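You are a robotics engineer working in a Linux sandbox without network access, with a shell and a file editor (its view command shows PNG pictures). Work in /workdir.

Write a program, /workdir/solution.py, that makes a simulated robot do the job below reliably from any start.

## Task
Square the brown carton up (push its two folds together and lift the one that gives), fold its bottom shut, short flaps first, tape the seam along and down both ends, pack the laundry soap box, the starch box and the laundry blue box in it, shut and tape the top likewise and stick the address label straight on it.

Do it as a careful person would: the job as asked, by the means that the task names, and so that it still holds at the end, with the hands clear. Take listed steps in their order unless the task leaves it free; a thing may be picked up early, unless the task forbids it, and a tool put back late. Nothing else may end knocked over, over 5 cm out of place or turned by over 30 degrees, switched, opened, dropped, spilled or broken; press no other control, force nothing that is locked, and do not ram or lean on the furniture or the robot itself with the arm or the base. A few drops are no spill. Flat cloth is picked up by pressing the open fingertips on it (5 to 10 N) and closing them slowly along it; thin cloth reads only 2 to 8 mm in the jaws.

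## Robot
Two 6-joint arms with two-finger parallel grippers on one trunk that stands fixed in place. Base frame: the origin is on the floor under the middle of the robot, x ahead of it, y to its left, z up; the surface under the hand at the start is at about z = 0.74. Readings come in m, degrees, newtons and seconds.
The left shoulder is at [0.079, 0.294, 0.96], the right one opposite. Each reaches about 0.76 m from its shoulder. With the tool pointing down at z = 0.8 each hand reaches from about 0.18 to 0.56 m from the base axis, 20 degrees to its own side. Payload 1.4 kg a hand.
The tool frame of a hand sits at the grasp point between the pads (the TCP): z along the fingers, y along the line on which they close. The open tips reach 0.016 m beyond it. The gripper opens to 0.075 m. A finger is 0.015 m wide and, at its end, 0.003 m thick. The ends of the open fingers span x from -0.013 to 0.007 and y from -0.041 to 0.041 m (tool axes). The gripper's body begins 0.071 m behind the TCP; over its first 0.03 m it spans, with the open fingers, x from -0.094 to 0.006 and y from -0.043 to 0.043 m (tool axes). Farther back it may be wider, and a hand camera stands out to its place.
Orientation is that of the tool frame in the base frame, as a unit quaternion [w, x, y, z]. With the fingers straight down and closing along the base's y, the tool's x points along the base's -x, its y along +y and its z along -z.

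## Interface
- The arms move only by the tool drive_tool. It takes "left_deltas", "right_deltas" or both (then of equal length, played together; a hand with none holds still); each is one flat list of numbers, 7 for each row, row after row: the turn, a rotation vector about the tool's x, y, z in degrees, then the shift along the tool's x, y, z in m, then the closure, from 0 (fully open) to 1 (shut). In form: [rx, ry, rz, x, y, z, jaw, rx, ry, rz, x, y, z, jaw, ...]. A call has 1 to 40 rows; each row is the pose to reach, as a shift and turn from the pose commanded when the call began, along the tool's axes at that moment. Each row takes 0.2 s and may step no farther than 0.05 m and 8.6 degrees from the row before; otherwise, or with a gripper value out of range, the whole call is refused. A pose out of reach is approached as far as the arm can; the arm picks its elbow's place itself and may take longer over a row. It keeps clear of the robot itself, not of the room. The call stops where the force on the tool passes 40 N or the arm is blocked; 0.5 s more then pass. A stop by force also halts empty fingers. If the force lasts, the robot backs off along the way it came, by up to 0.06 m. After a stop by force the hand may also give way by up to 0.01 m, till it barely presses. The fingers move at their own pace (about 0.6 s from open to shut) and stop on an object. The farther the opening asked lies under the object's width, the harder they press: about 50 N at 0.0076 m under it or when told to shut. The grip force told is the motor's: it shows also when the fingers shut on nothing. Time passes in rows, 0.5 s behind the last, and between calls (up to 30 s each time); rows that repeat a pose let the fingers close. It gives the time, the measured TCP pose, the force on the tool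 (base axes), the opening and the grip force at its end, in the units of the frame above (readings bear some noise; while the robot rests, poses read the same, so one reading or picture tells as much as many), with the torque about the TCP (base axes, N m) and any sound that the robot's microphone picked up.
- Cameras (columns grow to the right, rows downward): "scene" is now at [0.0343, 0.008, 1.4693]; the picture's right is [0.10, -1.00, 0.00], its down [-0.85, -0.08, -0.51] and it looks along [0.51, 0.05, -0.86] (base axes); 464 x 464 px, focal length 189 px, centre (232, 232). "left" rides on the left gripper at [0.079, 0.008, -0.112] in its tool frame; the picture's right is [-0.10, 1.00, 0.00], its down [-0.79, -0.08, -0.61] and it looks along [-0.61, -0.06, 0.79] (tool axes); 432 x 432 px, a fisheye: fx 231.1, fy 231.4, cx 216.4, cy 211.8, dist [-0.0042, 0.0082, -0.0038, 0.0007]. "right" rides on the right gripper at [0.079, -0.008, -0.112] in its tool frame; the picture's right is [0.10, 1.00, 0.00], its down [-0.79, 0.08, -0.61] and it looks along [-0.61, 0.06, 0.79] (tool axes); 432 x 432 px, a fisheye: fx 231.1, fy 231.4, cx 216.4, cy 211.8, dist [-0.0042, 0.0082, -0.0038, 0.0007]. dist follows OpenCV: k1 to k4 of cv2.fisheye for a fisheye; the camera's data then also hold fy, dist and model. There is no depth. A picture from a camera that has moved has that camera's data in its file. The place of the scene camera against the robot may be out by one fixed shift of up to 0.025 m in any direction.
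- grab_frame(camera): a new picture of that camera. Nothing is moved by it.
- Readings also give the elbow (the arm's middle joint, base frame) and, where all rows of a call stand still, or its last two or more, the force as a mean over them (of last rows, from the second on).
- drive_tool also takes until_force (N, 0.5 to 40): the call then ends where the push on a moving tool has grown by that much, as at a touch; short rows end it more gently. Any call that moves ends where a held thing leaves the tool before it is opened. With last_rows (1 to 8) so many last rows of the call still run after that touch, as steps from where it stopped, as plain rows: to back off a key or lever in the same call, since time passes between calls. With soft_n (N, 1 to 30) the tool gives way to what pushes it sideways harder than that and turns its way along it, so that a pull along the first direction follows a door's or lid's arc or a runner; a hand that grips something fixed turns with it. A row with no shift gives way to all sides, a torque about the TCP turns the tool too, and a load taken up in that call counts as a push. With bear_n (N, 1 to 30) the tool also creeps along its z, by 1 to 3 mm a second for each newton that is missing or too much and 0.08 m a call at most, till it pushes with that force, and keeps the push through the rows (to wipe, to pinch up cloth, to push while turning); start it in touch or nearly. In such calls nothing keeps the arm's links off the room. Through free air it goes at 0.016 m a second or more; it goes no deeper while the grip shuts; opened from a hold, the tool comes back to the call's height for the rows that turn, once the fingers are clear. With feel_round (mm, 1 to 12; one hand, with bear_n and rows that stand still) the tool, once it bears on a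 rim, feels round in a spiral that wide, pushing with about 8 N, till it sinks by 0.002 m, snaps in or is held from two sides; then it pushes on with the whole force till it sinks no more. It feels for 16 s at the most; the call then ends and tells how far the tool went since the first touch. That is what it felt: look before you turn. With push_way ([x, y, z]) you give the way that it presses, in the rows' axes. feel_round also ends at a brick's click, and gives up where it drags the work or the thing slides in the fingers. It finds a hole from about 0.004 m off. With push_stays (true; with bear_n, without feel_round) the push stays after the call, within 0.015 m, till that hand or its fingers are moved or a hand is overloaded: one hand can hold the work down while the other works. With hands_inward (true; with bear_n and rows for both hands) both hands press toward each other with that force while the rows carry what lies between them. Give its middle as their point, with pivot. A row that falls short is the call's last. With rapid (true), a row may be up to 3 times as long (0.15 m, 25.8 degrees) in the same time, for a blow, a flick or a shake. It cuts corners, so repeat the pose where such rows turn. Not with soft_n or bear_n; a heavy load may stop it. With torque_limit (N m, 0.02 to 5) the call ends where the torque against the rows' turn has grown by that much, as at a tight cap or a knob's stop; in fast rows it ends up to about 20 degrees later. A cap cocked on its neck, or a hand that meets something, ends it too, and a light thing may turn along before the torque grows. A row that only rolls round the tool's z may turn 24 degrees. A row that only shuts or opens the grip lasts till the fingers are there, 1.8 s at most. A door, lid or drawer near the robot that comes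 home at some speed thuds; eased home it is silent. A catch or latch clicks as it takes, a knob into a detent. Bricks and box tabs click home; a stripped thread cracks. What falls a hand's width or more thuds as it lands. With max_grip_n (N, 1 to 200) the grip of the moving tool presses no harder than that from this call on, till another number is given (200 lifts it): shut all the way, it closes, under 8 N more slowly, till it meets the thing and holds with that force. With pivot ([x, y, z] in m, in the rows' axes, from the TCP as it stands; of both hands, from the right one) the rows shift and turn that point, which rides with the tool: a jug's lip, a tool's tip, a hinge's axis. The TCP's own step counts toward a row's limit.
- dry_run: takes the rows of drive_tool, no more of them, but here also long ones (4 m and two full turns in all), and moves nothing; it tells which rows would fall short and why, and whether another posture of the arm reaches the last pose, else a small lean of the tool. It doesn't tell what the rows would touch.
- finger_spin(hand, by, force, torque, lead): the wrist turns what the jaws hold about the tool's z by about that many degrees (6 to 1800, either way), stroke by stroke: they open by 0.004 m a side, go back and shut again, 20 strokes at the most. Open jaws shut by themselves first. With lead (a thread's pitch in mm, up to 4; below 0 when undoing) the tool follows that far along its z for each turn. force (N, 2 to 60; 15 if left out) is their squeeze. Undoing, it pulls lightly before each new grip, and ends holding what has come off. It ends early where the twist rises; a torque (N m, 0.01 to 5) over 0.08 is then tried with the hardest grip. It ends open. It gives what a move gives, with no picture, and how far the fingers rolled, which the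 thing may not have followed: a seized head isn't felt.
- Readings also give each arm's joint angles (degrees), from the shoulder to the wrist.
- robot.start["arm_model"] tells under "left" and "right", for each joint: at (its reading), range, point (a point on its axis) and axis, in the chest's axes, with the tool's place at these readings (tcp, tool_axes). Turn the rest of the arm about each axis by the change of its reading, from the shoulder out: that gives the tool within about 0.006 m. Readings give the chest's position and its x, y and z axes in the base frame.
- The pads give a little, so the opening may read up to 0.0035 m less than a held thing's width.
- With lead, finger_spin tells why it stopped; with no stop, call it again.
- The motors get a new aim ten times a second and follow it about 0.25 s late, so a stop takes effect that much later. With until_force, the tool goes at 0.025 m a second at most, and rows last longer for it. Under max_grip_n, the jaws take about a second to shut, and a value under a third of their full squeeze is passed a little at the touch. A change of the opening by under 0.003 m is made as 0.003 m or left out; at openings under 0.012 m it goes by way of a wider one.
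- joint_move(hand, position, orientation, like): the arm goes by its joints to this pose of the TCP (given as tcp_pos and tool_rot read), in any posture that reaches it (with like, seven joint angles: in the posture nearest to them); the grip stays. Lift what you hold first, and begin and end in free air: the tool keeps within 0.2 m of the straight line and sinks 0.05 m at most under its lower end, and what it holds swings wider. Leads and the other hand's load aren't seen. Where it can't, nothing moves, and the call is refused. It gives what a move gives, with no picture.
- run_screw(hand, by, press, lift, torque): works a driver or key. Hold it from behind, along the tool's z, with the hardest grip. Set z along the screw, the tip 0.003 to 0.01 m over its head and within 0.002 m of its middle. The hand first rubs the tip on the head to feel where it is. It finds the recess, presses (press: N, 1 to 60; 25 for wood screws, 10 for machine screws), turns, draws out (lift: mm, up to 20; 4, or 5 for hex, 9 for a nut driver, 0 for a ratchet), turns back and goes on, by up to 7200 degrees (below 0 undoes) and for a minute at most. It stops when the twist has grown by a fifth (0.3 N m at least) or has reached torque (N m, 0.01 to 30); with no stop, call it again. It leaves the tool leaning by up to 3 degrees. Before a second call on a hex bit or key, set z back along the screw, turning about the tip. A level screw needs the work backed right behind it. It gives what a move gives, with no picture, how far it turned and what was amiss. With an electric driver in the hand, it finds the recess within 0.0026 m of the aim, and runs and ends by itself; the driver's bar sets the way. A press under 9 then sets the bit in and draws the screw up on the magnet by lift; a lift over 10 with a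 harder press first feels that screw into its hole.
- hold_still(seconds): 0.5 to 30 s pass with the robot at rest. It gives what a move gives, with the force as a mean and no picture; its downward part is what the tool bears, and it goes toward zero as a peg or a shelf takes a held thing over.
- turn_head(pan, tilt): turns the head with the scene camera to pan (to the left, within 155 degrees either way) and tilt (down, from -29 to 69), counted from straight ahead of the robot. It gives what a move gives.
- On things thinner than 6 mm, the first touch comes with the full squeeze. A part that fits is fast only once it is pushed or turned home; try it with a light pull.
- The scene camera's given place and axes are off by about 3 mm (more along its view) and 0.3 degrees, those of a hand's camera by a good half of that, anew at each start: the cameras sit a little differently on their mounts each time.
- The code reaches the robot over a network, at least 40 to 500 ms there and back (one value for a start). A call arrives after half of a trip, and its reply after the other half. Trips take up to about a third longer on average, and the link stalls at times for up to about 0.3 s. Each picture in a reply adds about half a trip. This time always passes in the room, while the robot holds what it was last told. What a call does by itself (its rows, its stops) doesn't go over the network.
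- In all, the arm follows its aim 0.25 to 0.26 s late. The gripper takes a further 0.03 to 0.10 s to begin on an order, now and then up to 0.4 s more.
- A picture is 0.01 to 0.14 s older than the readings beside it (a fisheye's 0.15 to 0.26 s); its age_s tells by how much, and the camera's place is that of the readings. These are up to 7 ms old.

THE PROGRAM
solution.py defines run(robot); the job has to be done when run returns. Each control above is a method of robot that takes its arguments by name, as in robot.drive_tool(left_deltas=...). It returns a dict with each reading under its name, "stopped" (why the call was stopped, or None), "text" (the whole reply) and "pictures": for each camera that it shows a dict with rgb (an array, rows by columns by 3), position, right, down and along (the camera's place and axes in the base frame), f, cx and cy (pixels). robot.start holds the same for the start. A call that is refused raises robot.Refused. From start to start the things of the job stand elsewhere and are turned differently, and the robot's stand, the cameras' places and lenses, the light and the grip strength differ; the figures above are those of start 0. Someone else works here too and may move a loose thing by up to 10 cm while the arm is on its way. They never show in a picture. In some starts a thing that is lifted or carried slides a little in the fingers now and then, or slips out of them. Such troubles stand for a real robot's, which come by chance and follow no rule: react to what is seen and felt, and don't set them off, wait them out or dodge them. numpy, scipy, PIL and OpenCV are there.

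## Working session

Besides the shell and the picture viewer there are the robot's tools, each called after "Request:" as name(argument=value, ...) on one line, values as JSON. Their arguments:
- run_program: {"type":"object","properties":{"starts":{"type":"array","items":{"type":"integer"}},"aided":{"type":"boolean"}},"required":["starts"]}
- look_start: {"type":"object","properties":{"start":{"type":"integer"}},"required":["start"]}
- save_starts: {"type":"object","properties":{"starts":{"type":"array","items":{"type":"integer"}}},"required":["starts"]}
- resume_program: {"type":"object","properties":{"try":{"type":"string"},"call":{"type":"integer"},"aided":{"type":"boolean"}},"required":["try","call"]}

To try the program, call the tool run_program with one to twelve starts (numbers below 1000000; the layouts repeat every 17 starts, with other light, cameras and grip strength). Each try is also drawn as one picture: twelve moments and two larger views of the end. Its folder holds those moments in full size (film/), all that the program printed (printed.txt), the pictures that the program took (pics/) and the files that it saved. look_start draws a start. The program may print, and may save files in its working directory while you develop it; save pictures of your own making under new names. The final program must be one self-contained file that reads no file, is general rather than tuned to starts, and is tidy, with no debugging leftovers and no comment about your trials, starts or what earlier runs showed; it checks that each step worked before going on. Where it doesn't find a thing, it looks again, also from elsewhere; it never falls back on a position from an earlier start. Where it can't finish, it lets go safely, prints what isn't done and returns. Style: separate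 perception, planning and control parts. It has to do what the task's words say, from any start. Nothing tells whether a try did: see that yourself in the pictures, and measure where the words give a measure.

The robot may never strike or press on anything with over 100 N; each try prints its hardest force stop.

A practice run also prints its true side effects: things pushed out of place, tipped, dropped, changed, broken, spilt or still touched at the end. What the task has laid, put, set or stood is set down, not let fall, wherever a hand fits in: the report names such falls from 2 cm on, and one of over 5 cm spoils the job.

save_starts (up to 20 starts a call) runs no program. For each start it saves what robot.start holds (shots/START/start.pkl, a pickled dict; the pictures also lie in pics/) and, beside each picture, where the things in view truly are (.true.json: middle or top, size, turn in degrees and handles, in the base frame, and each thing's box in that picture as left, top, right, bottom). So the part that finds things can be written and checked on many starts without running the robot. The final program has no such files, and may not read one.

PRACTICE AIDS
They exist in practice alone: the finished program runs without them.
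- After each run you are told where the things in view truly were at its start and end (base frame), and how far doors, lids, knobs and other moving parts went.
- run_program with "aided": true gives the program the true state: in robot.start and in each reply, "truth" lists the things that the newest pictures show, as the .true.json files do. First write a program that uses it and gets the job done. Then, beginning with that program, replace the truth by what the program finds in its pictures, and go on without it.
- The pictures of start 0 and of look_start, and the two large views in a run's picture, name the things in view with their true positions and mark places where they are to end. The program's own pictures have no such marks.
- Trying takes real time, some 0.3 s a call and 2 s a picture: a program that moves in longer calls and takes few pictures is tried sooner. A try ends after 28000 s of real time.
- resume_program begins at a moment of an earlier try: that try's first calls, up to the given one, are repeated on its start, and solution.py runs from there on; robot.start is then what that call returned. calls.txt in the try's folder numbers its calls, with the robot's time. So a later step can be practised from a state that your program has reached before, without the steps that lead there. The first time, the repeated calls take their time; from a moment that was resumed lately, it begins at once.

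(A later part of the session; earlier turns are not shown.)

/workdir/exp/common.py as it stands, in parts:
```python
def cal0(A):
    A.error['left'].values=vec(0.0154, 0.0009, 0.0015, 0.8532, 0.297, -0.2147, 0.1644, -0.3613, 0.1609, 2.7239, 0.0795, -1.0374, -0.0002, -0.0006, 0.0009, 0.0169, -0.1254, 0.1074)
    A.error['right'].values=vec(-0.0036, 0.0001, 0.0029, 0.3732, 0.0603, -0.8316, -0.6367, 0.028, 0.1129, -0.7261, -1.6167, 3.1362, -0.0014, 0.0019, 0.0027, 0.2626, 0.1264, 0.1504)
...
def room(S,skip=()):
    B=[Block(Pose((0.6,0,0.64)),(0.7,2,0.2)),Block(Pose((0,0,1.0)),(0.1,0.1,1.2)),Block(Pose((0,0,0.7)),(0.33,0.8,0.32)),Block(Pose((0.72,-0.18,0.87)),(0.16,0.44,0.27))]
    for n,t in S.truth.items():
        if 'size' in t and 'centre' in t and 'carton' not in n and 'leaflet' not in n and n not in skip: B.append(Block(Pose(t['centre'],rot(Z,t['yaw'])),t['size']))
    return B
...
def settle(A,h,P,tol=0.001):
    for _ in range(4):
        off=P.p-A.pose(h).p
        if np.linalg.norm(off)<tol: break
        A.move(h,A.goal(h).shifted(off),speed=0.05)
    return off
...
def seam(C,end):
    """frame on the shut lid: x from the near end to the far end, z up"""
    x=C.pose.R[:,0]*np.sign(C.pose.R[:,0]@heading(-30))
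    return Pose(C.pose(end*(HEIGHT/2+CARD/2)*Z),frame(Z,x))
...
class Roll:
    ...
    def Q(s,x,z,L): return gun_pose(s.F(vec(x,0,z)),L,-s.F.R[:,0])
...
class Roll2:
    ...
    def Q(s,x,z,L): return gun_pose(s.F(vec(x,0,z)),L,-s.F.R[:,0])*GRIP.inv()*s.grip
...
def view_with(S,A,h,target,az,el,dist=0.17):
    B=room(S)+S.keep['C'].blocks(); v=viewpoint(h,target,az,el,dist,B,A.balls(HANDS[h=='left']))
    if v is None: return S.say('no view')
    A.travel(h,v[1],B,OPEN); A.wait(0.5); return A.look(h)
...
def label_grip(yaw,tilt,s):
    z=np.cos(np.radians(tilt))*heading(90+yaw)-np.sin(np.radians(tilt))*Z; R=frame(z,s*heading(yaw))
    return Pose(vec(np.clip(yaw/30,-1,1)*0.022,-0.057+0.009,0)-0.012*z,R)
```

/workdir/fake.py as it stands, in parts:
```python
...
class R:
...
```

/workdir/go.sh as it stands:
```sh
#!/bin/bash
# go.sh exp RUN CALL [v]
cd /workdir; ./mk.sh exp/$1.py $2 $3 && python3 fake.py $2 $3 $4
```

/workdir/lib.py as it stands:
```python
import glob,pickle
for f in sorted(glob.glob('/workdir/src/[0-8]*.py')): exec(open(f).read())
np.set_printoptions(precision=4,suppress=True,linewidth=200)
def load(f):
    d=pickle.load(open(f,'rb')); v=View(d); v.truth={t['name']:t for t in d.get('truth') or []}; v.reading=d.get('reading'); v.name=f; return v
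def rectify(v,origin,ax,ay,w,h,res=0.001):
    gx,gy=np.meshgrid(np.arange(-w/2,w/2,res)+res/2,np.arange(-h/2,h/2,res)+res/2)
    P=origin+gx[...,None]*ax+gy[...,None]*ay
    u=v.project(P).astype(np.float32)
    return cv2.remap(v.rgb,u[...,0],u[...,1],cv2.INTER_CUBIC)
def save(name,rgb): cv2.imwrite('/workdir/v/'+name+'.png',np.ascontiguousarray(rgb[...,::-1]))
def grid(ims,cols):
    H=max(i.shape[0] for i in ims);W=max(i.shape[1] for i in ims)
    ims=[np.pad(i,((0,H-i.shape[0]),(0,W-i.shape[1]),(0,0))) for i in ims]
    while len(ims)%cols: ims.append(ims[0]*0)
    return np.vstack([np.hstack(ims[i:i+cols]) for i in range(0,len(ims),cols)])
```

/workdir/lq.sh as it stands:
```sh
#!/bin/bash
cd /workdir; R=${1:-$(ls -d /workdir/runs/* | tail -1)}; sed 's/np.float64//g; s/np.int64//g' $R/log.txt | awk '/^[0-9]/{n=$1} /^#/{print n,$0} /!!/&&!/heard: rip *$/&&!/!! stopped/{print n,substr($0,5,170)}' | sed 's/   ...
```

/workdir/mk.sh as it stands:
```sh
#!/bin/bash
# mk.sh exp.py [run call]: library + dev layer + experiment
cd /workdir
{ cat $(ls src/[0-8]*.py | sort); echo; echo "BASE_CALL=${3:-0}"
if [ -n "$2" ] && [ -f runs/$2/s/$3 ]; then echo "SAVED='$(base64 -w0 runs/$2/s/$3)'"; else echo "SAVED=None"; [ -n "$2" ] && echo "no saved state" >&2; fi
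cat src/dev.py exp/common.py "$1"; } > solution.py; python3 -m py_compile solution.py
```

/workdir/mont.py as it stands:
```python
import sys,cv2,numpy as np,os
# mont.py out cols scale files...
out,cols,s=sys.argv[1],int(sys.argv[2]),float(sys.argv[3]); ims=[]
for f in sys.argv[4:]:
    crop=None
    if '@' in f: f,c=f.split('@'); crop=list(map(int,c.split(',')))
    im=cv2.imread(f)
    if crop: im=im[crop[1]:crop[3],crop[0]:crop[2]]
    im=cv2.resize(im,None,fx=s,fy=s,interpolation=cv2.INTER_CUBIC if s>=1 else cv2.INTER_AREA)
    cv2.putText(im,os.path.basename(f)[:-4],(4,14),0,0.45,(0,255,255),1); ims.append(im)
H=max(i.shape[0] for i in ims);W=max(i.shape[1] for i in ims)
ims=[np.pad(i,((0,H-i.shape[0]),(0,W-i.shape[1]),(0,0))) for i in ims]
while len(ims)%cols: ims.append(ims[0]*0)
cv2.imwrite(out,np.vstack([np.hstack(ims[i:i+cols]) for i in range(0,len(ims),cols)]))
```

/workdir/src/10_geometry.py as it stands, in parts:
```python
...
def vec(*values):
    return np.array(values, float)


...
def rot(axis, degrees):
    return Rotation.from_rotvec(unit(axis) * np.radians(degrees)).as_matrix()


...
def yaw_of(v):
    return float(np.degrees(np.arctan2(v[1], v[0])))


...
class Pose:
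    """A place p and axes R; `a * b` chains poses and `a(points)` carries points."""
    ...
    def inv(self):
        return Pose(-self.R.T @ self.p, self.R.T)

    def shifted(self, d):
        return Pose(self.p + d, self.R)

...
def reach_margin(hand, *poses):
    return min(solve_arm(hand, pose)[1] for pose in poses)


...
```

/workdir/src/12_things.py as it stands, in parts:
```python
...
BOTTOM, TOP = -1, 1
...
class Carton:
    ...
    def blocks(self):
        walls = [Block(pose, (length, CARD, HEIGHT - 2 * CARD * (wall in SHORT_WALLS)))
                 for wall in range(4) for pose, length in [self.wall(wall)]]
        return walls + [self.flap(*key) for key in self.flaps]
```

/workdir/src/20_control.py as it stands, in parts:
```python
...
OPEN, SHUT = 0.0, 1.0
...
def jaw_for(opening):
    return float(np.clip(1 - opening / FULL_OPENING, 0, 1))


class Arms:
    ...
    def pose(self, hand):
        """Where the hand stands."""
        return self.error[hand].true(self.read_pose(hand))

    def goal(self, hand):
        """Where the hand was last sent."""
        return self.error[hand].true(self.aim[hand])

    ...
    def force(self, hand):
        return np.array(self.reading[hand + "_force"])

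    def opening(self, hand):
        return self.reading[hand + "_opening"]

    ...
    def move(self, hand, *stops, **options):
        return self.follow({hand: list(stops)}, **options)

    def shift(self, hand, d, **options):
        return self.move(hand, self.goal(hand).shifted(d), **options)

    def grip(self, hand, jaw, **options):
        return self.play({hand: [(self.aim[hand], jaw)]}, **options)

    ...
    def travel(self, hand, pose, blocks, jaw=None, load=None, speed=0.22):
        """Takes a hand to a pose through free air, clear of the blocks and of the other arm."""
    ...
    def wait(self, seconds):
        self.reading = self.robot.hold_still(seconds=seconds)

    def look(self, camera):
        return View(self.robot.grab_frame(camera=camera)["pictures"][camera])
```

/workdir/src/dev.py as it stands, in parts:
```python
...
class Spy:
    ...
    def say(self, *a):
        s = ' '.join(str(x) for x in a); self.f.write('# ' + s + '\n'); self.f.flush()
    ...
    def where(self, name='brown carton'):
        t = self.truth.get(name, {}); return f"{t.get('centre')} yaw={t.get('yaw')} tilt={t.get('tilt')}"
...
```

```bash
cd /workdir; cat > exp/e44.py <<'E'
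def main(S,A,K):
    cal0(A); h='left'; C=K['C']; t=S.truth['address label']; L=Pose(t['centre'],rot(Z,t['yaw']))
    P=L*label_grip(0,13,-1); Q=P.shifted(-0.04*L.R[:,1]); lab=lambda: {k:v for k,v in S.truth['address label'].items() if k!='name'}
    A.travel(h,Q,room(S,['address label'])+C.blocks(),jaw_for(0.026)); settle(A,h,Q); A.look(h)
    A.shift(h,P.p-Q.p,speed=0.04); settle(A,h,P); A.look(h); A.grip(h,SHUT); A.look(h); S.say(lab(),A.opening(h))
    G=A.goal(h)
    for d in (vec(0,-0.005,0.01),vec(0,-0.02,0.03),vec(0,-0.05,0.06),vec(0,-0.03,0.14)):
        A.move(h,G.shifted(L.R@d),speed=0.03); A.look('scene'); S.say(d,lab(),A.force(h))
    A.look(h); view_with(S,A,'right',vec(*S.truth['address label']['centre']),-90,20,0.25)
E
./go.sh e44 056_start0 281
```

```text
(no output)
```

Request:
resume_program(try="056_start0", call=281, aided=true)

```text
start 0: the program ran to its end; ended at 436 s after 21 calls; force stops 0; side effects: order label is still touched; picture: runs/058_start0/film.png
truly, at the start (base frame, m): brown carton middle [0.445, -0.088, 0.742], turned -88.0 degrees; laundry soap box middle [0.358, 0.17, 0.755], turned -145.0 degrees; brown carton inside top [0.403, -0.09, 0.813], turned -88.0 degrees; starch box middle [0.535, 0.088, 0.758], turned -168.0 degrees; laundry blue box middle [0.346, 0.267, 0.757], turned 44.0 degrees; address label middle [0.499, 0.217, 0.815], turned -71.0 degrees; brown carton left bottom flap middle [0.364, -0.061, 0.748], turned to 0.0 degrees (shut 90.0, open 0.0); label feeder middle [0.523, 0.225, 0.777], turned -71.0 degrees; brown carton front bottom flap middle [0.361, -0.092, 0.742], turned to 0.0 degrees (shut 90.0, open 0.0); brown carton left wall middle [0.444, -0.058, 0.748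], turned to 2.0 degrees (shut 90.0, open 0.0); brown carton back bottom flap middle [0.366, -0.231, 0.751], turned to 0.0 degrees (shut 90.0, open 0.0); brown carton back wall middle [0.45, -0.228, 0.751], turned to 178.0 degrees (shut 90.0, open 0.0); brown carton left top flap middle [0.524, -0.055, 0.748], turned to 0.0 degrees (shut 90.0, open 0.0); brown carton front top flap middle [0.529, -0.085, 0.742], turned to 0.0 degrees (shut 90.0, open 0.0); brown carton back top flap middle [0.534, -0.225, 0.751], turned to 0.0 degrees (shut 90.0, open 0.0)
truly, at the end (base frame, m): brown carton middle [0.484, -0.06, 0.859], turned 172.0 degrees; laundry soap box middle [0.358, 0.17, 0.755], turned -145.0 degrees; brown carton inside top [0.475, -0.131, 0.901], turned 172.0 degrees; starch box middle [0.535, 0.088, 0.758], turned -168.0 degrees; laundry blue box middle [0.346, 0.267, 0.757], turned 44.0 degrees; address label middle [0.463, 0.205, 0.932], turned -71.0 degrees; brown carton front bottom flap middle [0.479, -0.095, 0.907], turned to 90.3 degrees (shut 90.0, open 0.0); brown carton right bottom flap middle [0.406, -0.123, 0.903], turned to 90.0 degrees (shut 90.0, open 0.0); label feeder middle [0.523, 0.225, 0.777], turned -71.0 degrees; brown carton front top flap middle [0.484, -0.06, 0.775], turned to 0.9 degrees (shut 90.0, open 0.0); brown carton right wall middle [0.371, -0.117, 0.859], turned to 87.2 degrees (shut 90.0, open 0.0); brown carton back bottom flap middle [0.464, -0.166, 0.907], turned to 90.1 degrees (shut 90.0, open 0.0); brown carton right top flap middle [0.371, -0.117, 0.779], turned to 0.2 degrees (shut 90.0, open 0.0); leaflet middle [0.745, -0.131, 0.873], turned -93.0 degrees
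truly, parts that move: brown carton left bottom flap turns from 90 (shut) to 0 (open) degrees: 0 at the start, 0 to 0 on the way, 0 at the end; brown carton front bottom flap turns from 90 (shut) to 0 (open) degrees: 0 at the start, 0 to 90.3 on the way, 90.3 at the end; brown carton left wall turns from 90 (shut) to 0 (open) degrees: 2 at the start, 2 to 2 on the way, 2 at the end; brown carton back bottom flap turns from 90 (shut) to 0 (open) degrees: 0 at the start, 0 to 90.1 on the way, 90.1 at the end; brown carton back wall turns from 90 (shut) to 0 (open) degrees: 178 at the start, 92.8 to 178 on the way, 92.8 at the end; brown carton left top flap turns from 90 (shut) to 0 (open) degrees: 0 at the start, 0 to 0 on the way, 0 at the end; brown carton front top flap turns from 90 (shut) to 0 (open) degrees: 0 at the start, 0 to 0.9 on the way, 0.9 at the end; brown carton back top flap turns from 90 (shut) to 0 (open) degrees: 0 at the start, -0.5 to 0 on the way, -0.5 at the end
```

```bash
cd /workdir; ./lq.sh; R=$(ls -d runs/* | tail -1); python3 mont.py v/a.png 3 1.2 $R/k/*left.png $R/k/*right.png $(ls $R/k/*scene.png | tail -1)
```

```text
290 # {'centre': [0.499 0.217 0.819] 'size': [0.076 0.114 0.0] 'yaw': -71.0 'tilt': 0 'foot_top_z': [0.815 0.823]} 0.0
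292 # [0. -0.005 0.01 ] {'centre': [0.495 0.216 0.82] 'size': [0.076 0.114 0.0] 'yaw': -71.0 'tilt': 2 'foot_top_z': [0.815 0.825]} [2.4 -1.6 -3.3]
294 # [0. -0.02 0.03] {'centre': [0.479 0.21 0.83] 'size': [0.076 0.114 0.0] 'yaw': -71.0 'tilt': 17 'foot_top_z': [0.815 0.845]} [1.4 0.4 -2.8]
296 # [0. -0.05 0.06] {'centre': [0.447 0.199 0.851] 'size': [0.076 0.114 0.0] 'yaw': -71.0 'tilt': 28 'foot_top_z': [0.828 0.875]} [1.3 0.3 -2.2]
298 # [0. -0.03 0.14] {'centre': [0.463 0.205 0.932] 'size': [0.076 0.114 0.0] 'yaw': -71.0 'tilt': 28 'foot_top_z': [0.908 0.955]} [-0.8 -1. -1.5]
```

View /workdir/v/a.png

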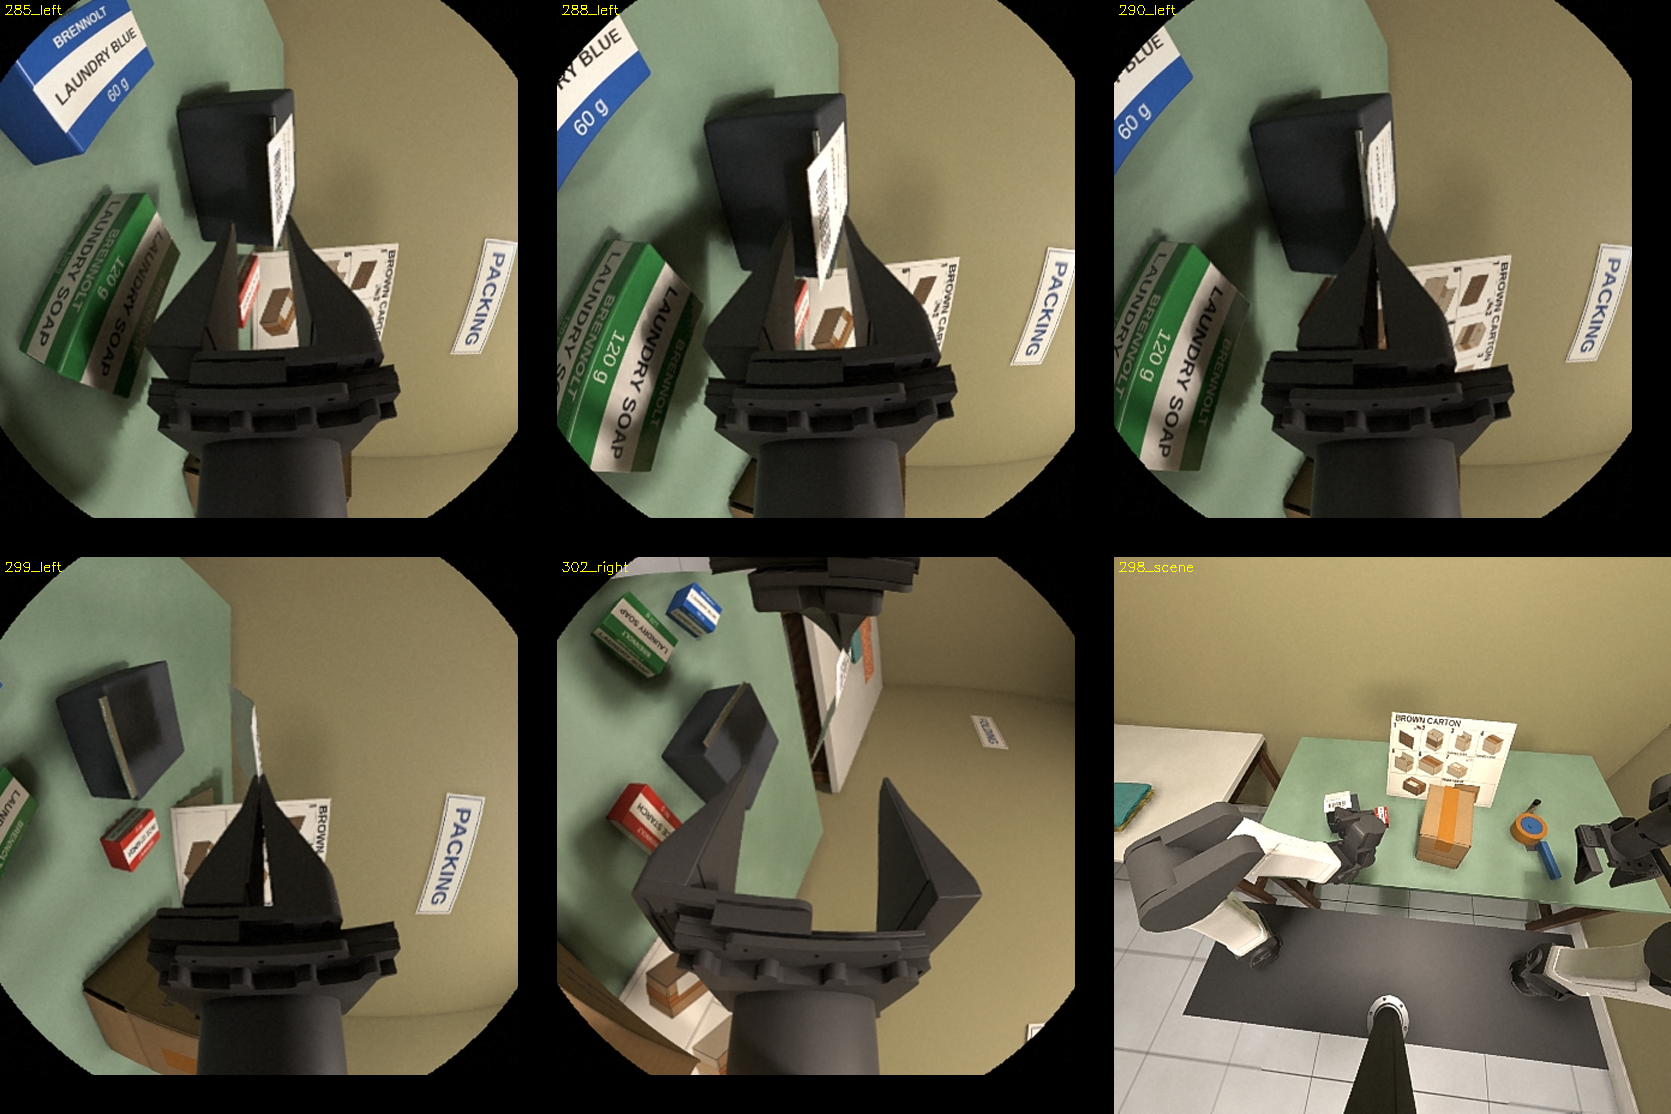

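```bash
cd /workdir; cat > exp/e45.py <<'E'
def main(S,A,K):
    cal0(A); h='left'; C=K['C']; F=seam(C,BOTTOM); lab=lambda: (F.inv()(S.truth['address label']['centre']).round(3),[S.truth['address label'][k] for k in ('yaw','tilt','foot_top_z')])
    L=F*Pose((0,0.028,0.003),rot(Z,-90)); P=L*label_grip(0,15,-1); u=F.R[:,0]; S.say(reach_margin(h,P,P.shifted(0.06*Z)),yaw_of(u))
    view_with(S,A,'right',F(vec(-0.02,0,0.02)),-100,25,0.26)
    Q=P.shifted(0.07*Z+0.008*u)
    A.travel(h,Q,room(S,['address label'])+C.blocks()); settle(A,h,Q); off=A.goal(h).p-Q.p; A.look('right'); S.say(lab())
    for d in (0.045*Z+0.007*u,0.025*Z+0.003*u,0.008*Z,-0.002*Z):
        A.move(h,P.shifted(d+off),speed=0.03); A.look('right'); S.say(d,lab(),F.inv()(A.pose(h)(0.012*Z)),A.reading.get('text','')[-30:])
    A.move(h,(P.shifted(off+0.005*Z),jaw_for(0.014)),speed=0.01); A.wait(0.7); A.look('right'); S.say('open',lab())
    A.shift(h,-0.03*u,speed=0.03); A.look('right'); S.say('back',lab())
    A.shift(h,-0.02*u+0.05*Z,speed=0.05); A.look('right'); S.say('up',lab(),S.where())
E
./go.sh e45 058_start0 302
```

```text
(no output)
```

Request:
resume_program(try="058_start0", call=302, aided=true)

```text
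start 0: the program ran to its end; ended at 461 s after 21 calls; force stops 0; side effects: none; picture: runs/059_start0/film.png
truly, at the start (base frame, m): brown carton middle [0.445, -0.088, 0.742], turned -88.0 degrees; laundry soap box middle [0.358, 0.17, 0.755], turned -145.0 degrees; brown carton inside top [0.403, -0.09, 0.813], turned -88.0 degrees; starch box middle [0.535, 0.088, 0.758], turned -168.0 degrees; laundry blue box middle [0.346, 0.267, 0.757], turned 44.0 degrees; address label middle [0.499, 0.217, 0.815], turned -71.0 degrees; brown carton left bottom flap middle [0.364, -0.061, 0.748], turned to 0.0 degrees (shut 90.0, open 0.0); label feeder middle [0.523, 0.225, 0.777], turned -71.0 degrees; brown carton front bottom flap middle [0.361, -0.092, 0.742], turned to 0.0 degrees (shut 90.0, open 0.0); brown carton left wall middle [0.444, -0.058, 0.748], turned to 2.0 degrees (shut 90.0, open 0.0); brown carton back bottom flap middle [0.366, -0.231, 0.751], turned to 0.0 degrees (shut 90.0, open 0.0); brown carton back wall middle [0.45, -0.228, 0.751], turned to 178.0 degrees (shut 90.0, open 0.0); brown carton left top flap middle [0.524, -0.055, 0.748], turned to 0.0 degrees (shut 90.0, open 0.0); brown carton front top flap middle [0.529, -0.085, 0.742], turned to 0.0 degrees (shut 90.0, open 0.0); brown carton back top flap middle [0.534, -0.225, 0.751], turned to 0.0 degrees (shut 90.0, open 0.0)
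truly, at the end (base frame, m): brown carton middle [0.473, -0.06, 0.859], turned 173.0 degrees; laundry soap box middle [0.358, 0.17, 0.755], turned -145.0 degrees; brown carton inside top [0.465, -0.131, 0.901], turned 173.0 degrees; starch box middle [0.535, 0.088, 0.758], turned -168.0 degrees; laundry blue box middle [0.346, 0.267, 0.757], turned 44.0 degrees; address label middle [0.467, -0.104, 0.909], turned -97.0 degrees; brown carton right bottom flap middle [0.396, -0.124, 0.903], turned to 90.0 degrees (shut 90.0, open 0.0); brown carton right wall middle [0.361, -0.118, 0.859], turned to 87.2 degrees (shut 90.0, open 0.0); brown carton back bottom flap middle [0.454, -0.166, 0.907], turned to 90.0 degrees (shut 90.0, open 0.0); brown carton front bottom flap middle [0.469, -0.095, 0.907], turned to 90.3 degrees (shut 90.0, open 0.0); brown carton back wall middle [0.45, -0.201, 0.859], turned to 92.8 degrees (shut 90.0, open 0.0); brown carton left bottom flap middle [0.528, -0.137, 0.903], turned to 90.0 degrees (shut 90.0, open 0.0); brown carton right top flap middle [0.361, -0.118, 0.779], turned to 0.2 degrees (shut 90.0, open 0.0); brown carton back top flap middle [0.45, -0.201, 0.775], turned to 0.6 degrees (shut 90.0, open 0.0); brown carton front top flap middle [0.473, -0.06, 0.775], turned to 0.1 degrees (shut 90.0, open 0.0); brown carton left wall middle [0.563, -0.143, 0.859], turned to 87.2 degrees (shut 90.0, open 0.0)
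truly, parts that move: brown carton left bottom flap turns from 90 (shut) to 0 (open) degrees: 0 at the start, 0 to 90 on the way, 90 at the end; brown carton front bottom flap turns from 90 (shut) to 0 (open) degrees: 0 at the start, 0 to 90.3 on the way, 90.3 at the end; brown carton left wall turns from 90 (shut) to 0 (open) degrees: 2 at the start, 2 to 87.2 on the way, 87.2 at the end; brown carton back bottom flap turns from 90 (shut) to 0 (open) degrees: 0 at the start, 0 to 90.1 on the way, 90 at the end; brown carton back wall turns from 90 (shut) to 0 (open) degrees: 178 at the start, 92.8 to 178 on the way, 92.8 at the end; brown carton left top flap turns from 90 (shut) to 0 (open) degrees: 0 at the start, 0 to 0 on the way, 0 at the end; brown carton front top flap turns from 90 (shut) to 0 (open) degrees: 0 at the start, -0.1 to 0.9 on the way, 0.1 at the end; brown carton back top flap turns from 90 (shut) to 0 (open) degrees: 0 at the start, -0.5 to 0.7 on the way, 0.6 at the end
```

```bash
cd /workdir; ./lq.sh; R=$(ls -d runs/* | tail -1); python3 mont.py v/a.png 4 1.0 $R/k/*right.png
```

```text
 # 33.10709748635662 -7.519529902337812
308 # (array([-0.  0.027 0.049]) [-97.0 30 [0.933 0.983]])
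310 # [0.0069 -0.0009 0.045 ] (array([0.001 0.026 0.024]) [-97.0 29 [0.909 0.958]]) [-0.0407 0.0266 0.0478] ]]
312 # [0.003 -0.0004 0.025 ] (array([0.003 0.027 0.014]) [-97.0 17 [0.909 0.938]]) [-0.0444 0.0268 0.0279] ]]
314 # [0. 0. 0.008] (array([0.001 0.027 0.006]) [-97.0 2 [0.909 0.921]]) [-0.0471 0.0261 0.0112] ]]
316 # [-0. -0. -0.002] (array([0.002 0.026 0.004]) [-97.0 0 [0.909 0.918]]) [-0.0458 0.0263 0.0066] ]]
319 # open (array([0.001 0.026 0.004]) [-97.0 3 [0.909 0.917]])
321 # back (array([-0.027 0.027 0.017]) [-97.0 9 [0.919 0.932]])
323 # up (array([-0.008 0.026 -0. ]) [-97.0 1 [0.909 0.91]]) [0.473 -0.06 0.859] yaw=173.0 tilt=90
```

View /workdir/v/a.png

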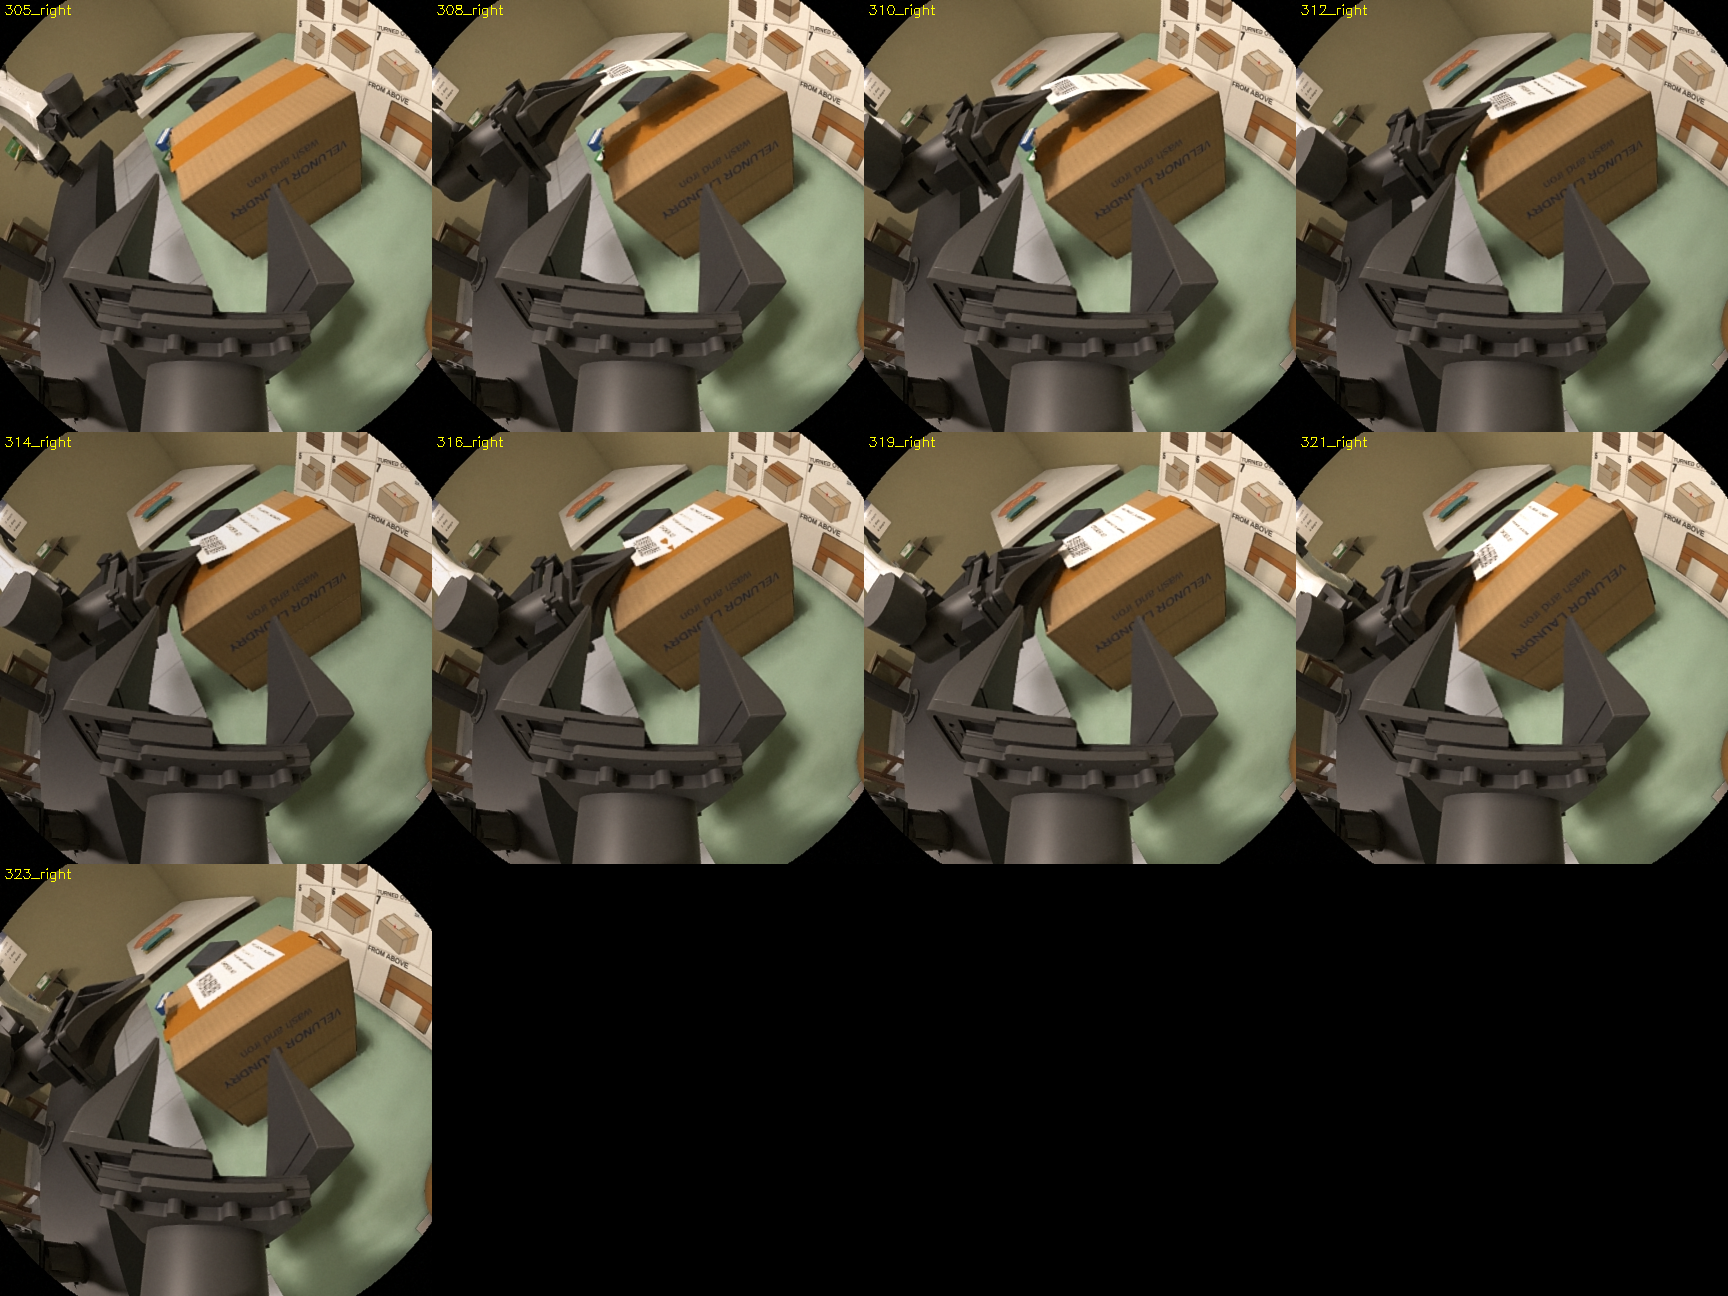

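```bash
cd /workdir; for r in 055 056 058 059; do d=$(ls -d runs/${r}_*); echo $r $(stat -c %y $d/log.txt | cut -c12-19) $(ls -l --time-style=full-iso $d/k | sed -n '2p;$p' | awk '{print substr($7,1,8)}'); done; cat t2.py | head -80; python3 - <<'E'
import cv2,numpy as np,glob,pickle
ims=[]
for i in range(17):
    d=pickle.load(open(f'/workdir/shots/{i}/start.pkl','rb')); im=np.asarray(d['pictures']['scene']['rgb'])[90:350,70:420,::-1].copy(); cv2.putText(im,str(i),(4,16),0,0.6,(0,255,255),2); ims.append(im)
ims+= [ims[0]*0]*3
cv2.imwrite('/workdir/v/a.png',np.vstack([np.hstack(ims[i:i+5]) for i in range(0,20,5)]))
E
```

```text
055 00:13:28 00:12:17 00:13:28
056 00:17:52 00:16:57 00:17:52
058 00:23:34 00:23:04 00:23:34
059 00:26:09 00:25:28 00:26:09
from lib import *
import sys,copy
from scipy.ndimage import map_coordinates
def outline(dims):
    # carton frame: x along tube(top=+x), y to the left fold; origin front wall centre on table
    fl,fs,yl,yr,inset=dims
    segs=[]
    zl=lambda y: 0.0075+(0.1-y)*0.035
    zb=0.0125
    for s in (1,-1):
        segs+= [((s*fs,0.09,zl(0.09)),(s*fs,-0.03,zl(-0.03)),(s,0,0)),((s*fl,-0.05,zb),(s*fl,-0.23,zb),(s,0,0)),
                ((s*0.055,yl-inset,zl(0.1)),(s*0.108,yl-inset,zl(0.1)),(0,1,0)),((s*0.055,yr+inset,zb),(s*0.112,yr+inset,zb),(0,-1,0))]
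    segs+=[((-0.04,yl,zl(0.1)),(0.04,yl,zl(0.1)),(0,1,0)),((-0.04,yr,zb),(0.04,yr,zb),(0,-1,0))]
    P=[];N=[]
    for a,b,n in segs:
        k=int(np.linalg.norm(np.subtract(a,b))/0.008)+1 if False else (20 if abs(a[1]-b[1])>0.1 else 8)
        P+=list(np.linspace(a,b,k)); N+=[n]*k
    return np.array(P),np.array(N,float)
D0=[0.1205,0.1165,0.1,-0.24,0.003]
def moved(v,x):
    w=copy.copy(v); w.pose=Pose(v.pose.p+x[:3],from_rotvec(x[3:6])@v.pose.R); return w
def match(w,P,N,rng):
    u=w.project(P); n=w.project(P+1e-3*N)-u
    t=w.project(P+1e-3*np.cross(N,Z))-u; t/=np.linalg.norm(t,axis=1,keepdims=True); m=np.c_[-t[:,1],t[:,0]]; n=m*np.sign((m*n).sum(1))[:,None]
    s=np.arange(-rng-4,rng+4.01,0.5); q=u[:,None]+s[None,:,None]*n[:,None]
    rgb=np.stack([map_coordinates(w.rgb[...,c].astype(float),[q[...,1],q[...,0]],order=1) for c in range(3)],-1)
    f=rgb[...,0]-rgb[...,1]
    g=(f[:,:-4]-f[:,4:]); sc=s[2:-2]
    g=np.where(np.abs(sc)<=rng,g,-99)
    i=np.clip(g.argmax(1),3,len(sc)-4); k=np.arange(len(u))
    green=(f[k,np.minimum(i+2+6,len(s)-1)]<-4)
    # refine on red channel
    r=rgb[...,0]; gr=r[:,:-2]-r[:,2:]
    idx=np.clip(i[:,None]+1+np.arange(-3,4),0,gr.shape[1]-1); ww=np.maximum(gr[k[:,None],idx],0)**2+1e-6
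    off=(ww*s[1:-1][idx]).sum(1)/ww.sum(1)
    ok=(g.max(1)>10)&(green|(rng<4))&(np.linalg.norm(u-w.centre,axis=1)<245)&(u.min(1)>4)&(u.max(1)<w.rgb.shape[0]-4)
    return ok,u+off[:,None]*n,n
def fit(v,C,dims=D0):
    P,N=outline(dims); P=C(P); N=N@C.R.T; x=np.zeros(6)
    for rng in (30,20,10,5,3,2):
        ok,q,n=match(moved(v,x),P,N,rng)
        res=lambda x: np.r_[((moved(v,x).project(P[ok])-q[ok])*n[ok]).sum(1),x[:3]/0.05,x[3:]/10]
        x=least_squares(res,x,loss='cauchy',f_scale=max(0.4,rng/6),x_scale=[.01]*3+[1]*3).x
    return x,ok,q,n,np.sqrt(np.median(res(x)**2))
def carton_of(run):
    import json
    s=run.split('start')[-1]
    for c in ('scene','right','left'):
        for t in json.load(open(f'shots/{s}/pics/000_{c}.true.json'))['things']:
            if t['name']=='brown carton back wall': bw=t
            if t['name']=='brown carton inside': ins=t
    R=rot(Z,ins['yaw']+90); return Pose(vec(*bw['centre'][:2],0.74)+R@vec(0,0.14,0),R)
if __name__=='__main__':
    out={}
    for run in ['runs/006_start0','runs/006_start12','runs/006_start9']:
        C=carton_of(run); V=[load(f) for f in sorted(glob.glob(run+'/k/*.pkl')) if 'scene' not in f]
        dims=np.array(D0)
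        for it in range(2):
            F=[fit(v,C,dims) for v in V]
            def res(z):
                P,_=outline(np.r_[z[:2],dims[2:4],z[2]]); P=C(P)
                return np.concatenate([((moved(v,z[3+6*i:9+6*i]).project(P[f[1]])-f[2][f[1]])*f[3][f[1]]).sum(1) for i,(v,f) in enumerate(zip(V[::3],F[::3]))])
            z=least_squares(res,np.r_[dims[:2],dims[4],np.concatenate([f[0] for f in F[::3]])],loss='cauchy',f_scale=0.4,x_scale='jac',max_nfev=8).x
            dims[:2]=z[:2]; dims[4]=z[2]; print(dims)
        rows=[]
        for v,f in zip(V,F):
            h='left' if 'left' in v.name else 'right'
            T=Pose.from_quaternion(v.reading[h+'_tcp_pos'],v.reading[h+'_tool_rot']); Tt=moved(v,f[0]).pose*v.pose.inv()*T
            j=np.delete(v.reading[h+'_joint angles'],2); jt=solve_arm(h,Tt)[0]; j0=solve_arm(h,T)[0]
            rows.append((h,j0,T,Tt,f[1].sum(),f[4],v.pose))
            if 'start12' in run: print(h[0],f[1].sum(),'%.2f'%f[4],np.round(j).astype(int),np.round((Tt.p-T.p)*1000,1),np.round(f[0][3:],1),np.round(jt-j0,1))
        out[run]=[(r[0],r[1],r[2].p,r[2].R,r[3].p,r[3].R,r[4],r[5]) for r in rows]
    pickle.dump(out,open('armerr.pkl','wb'))
```

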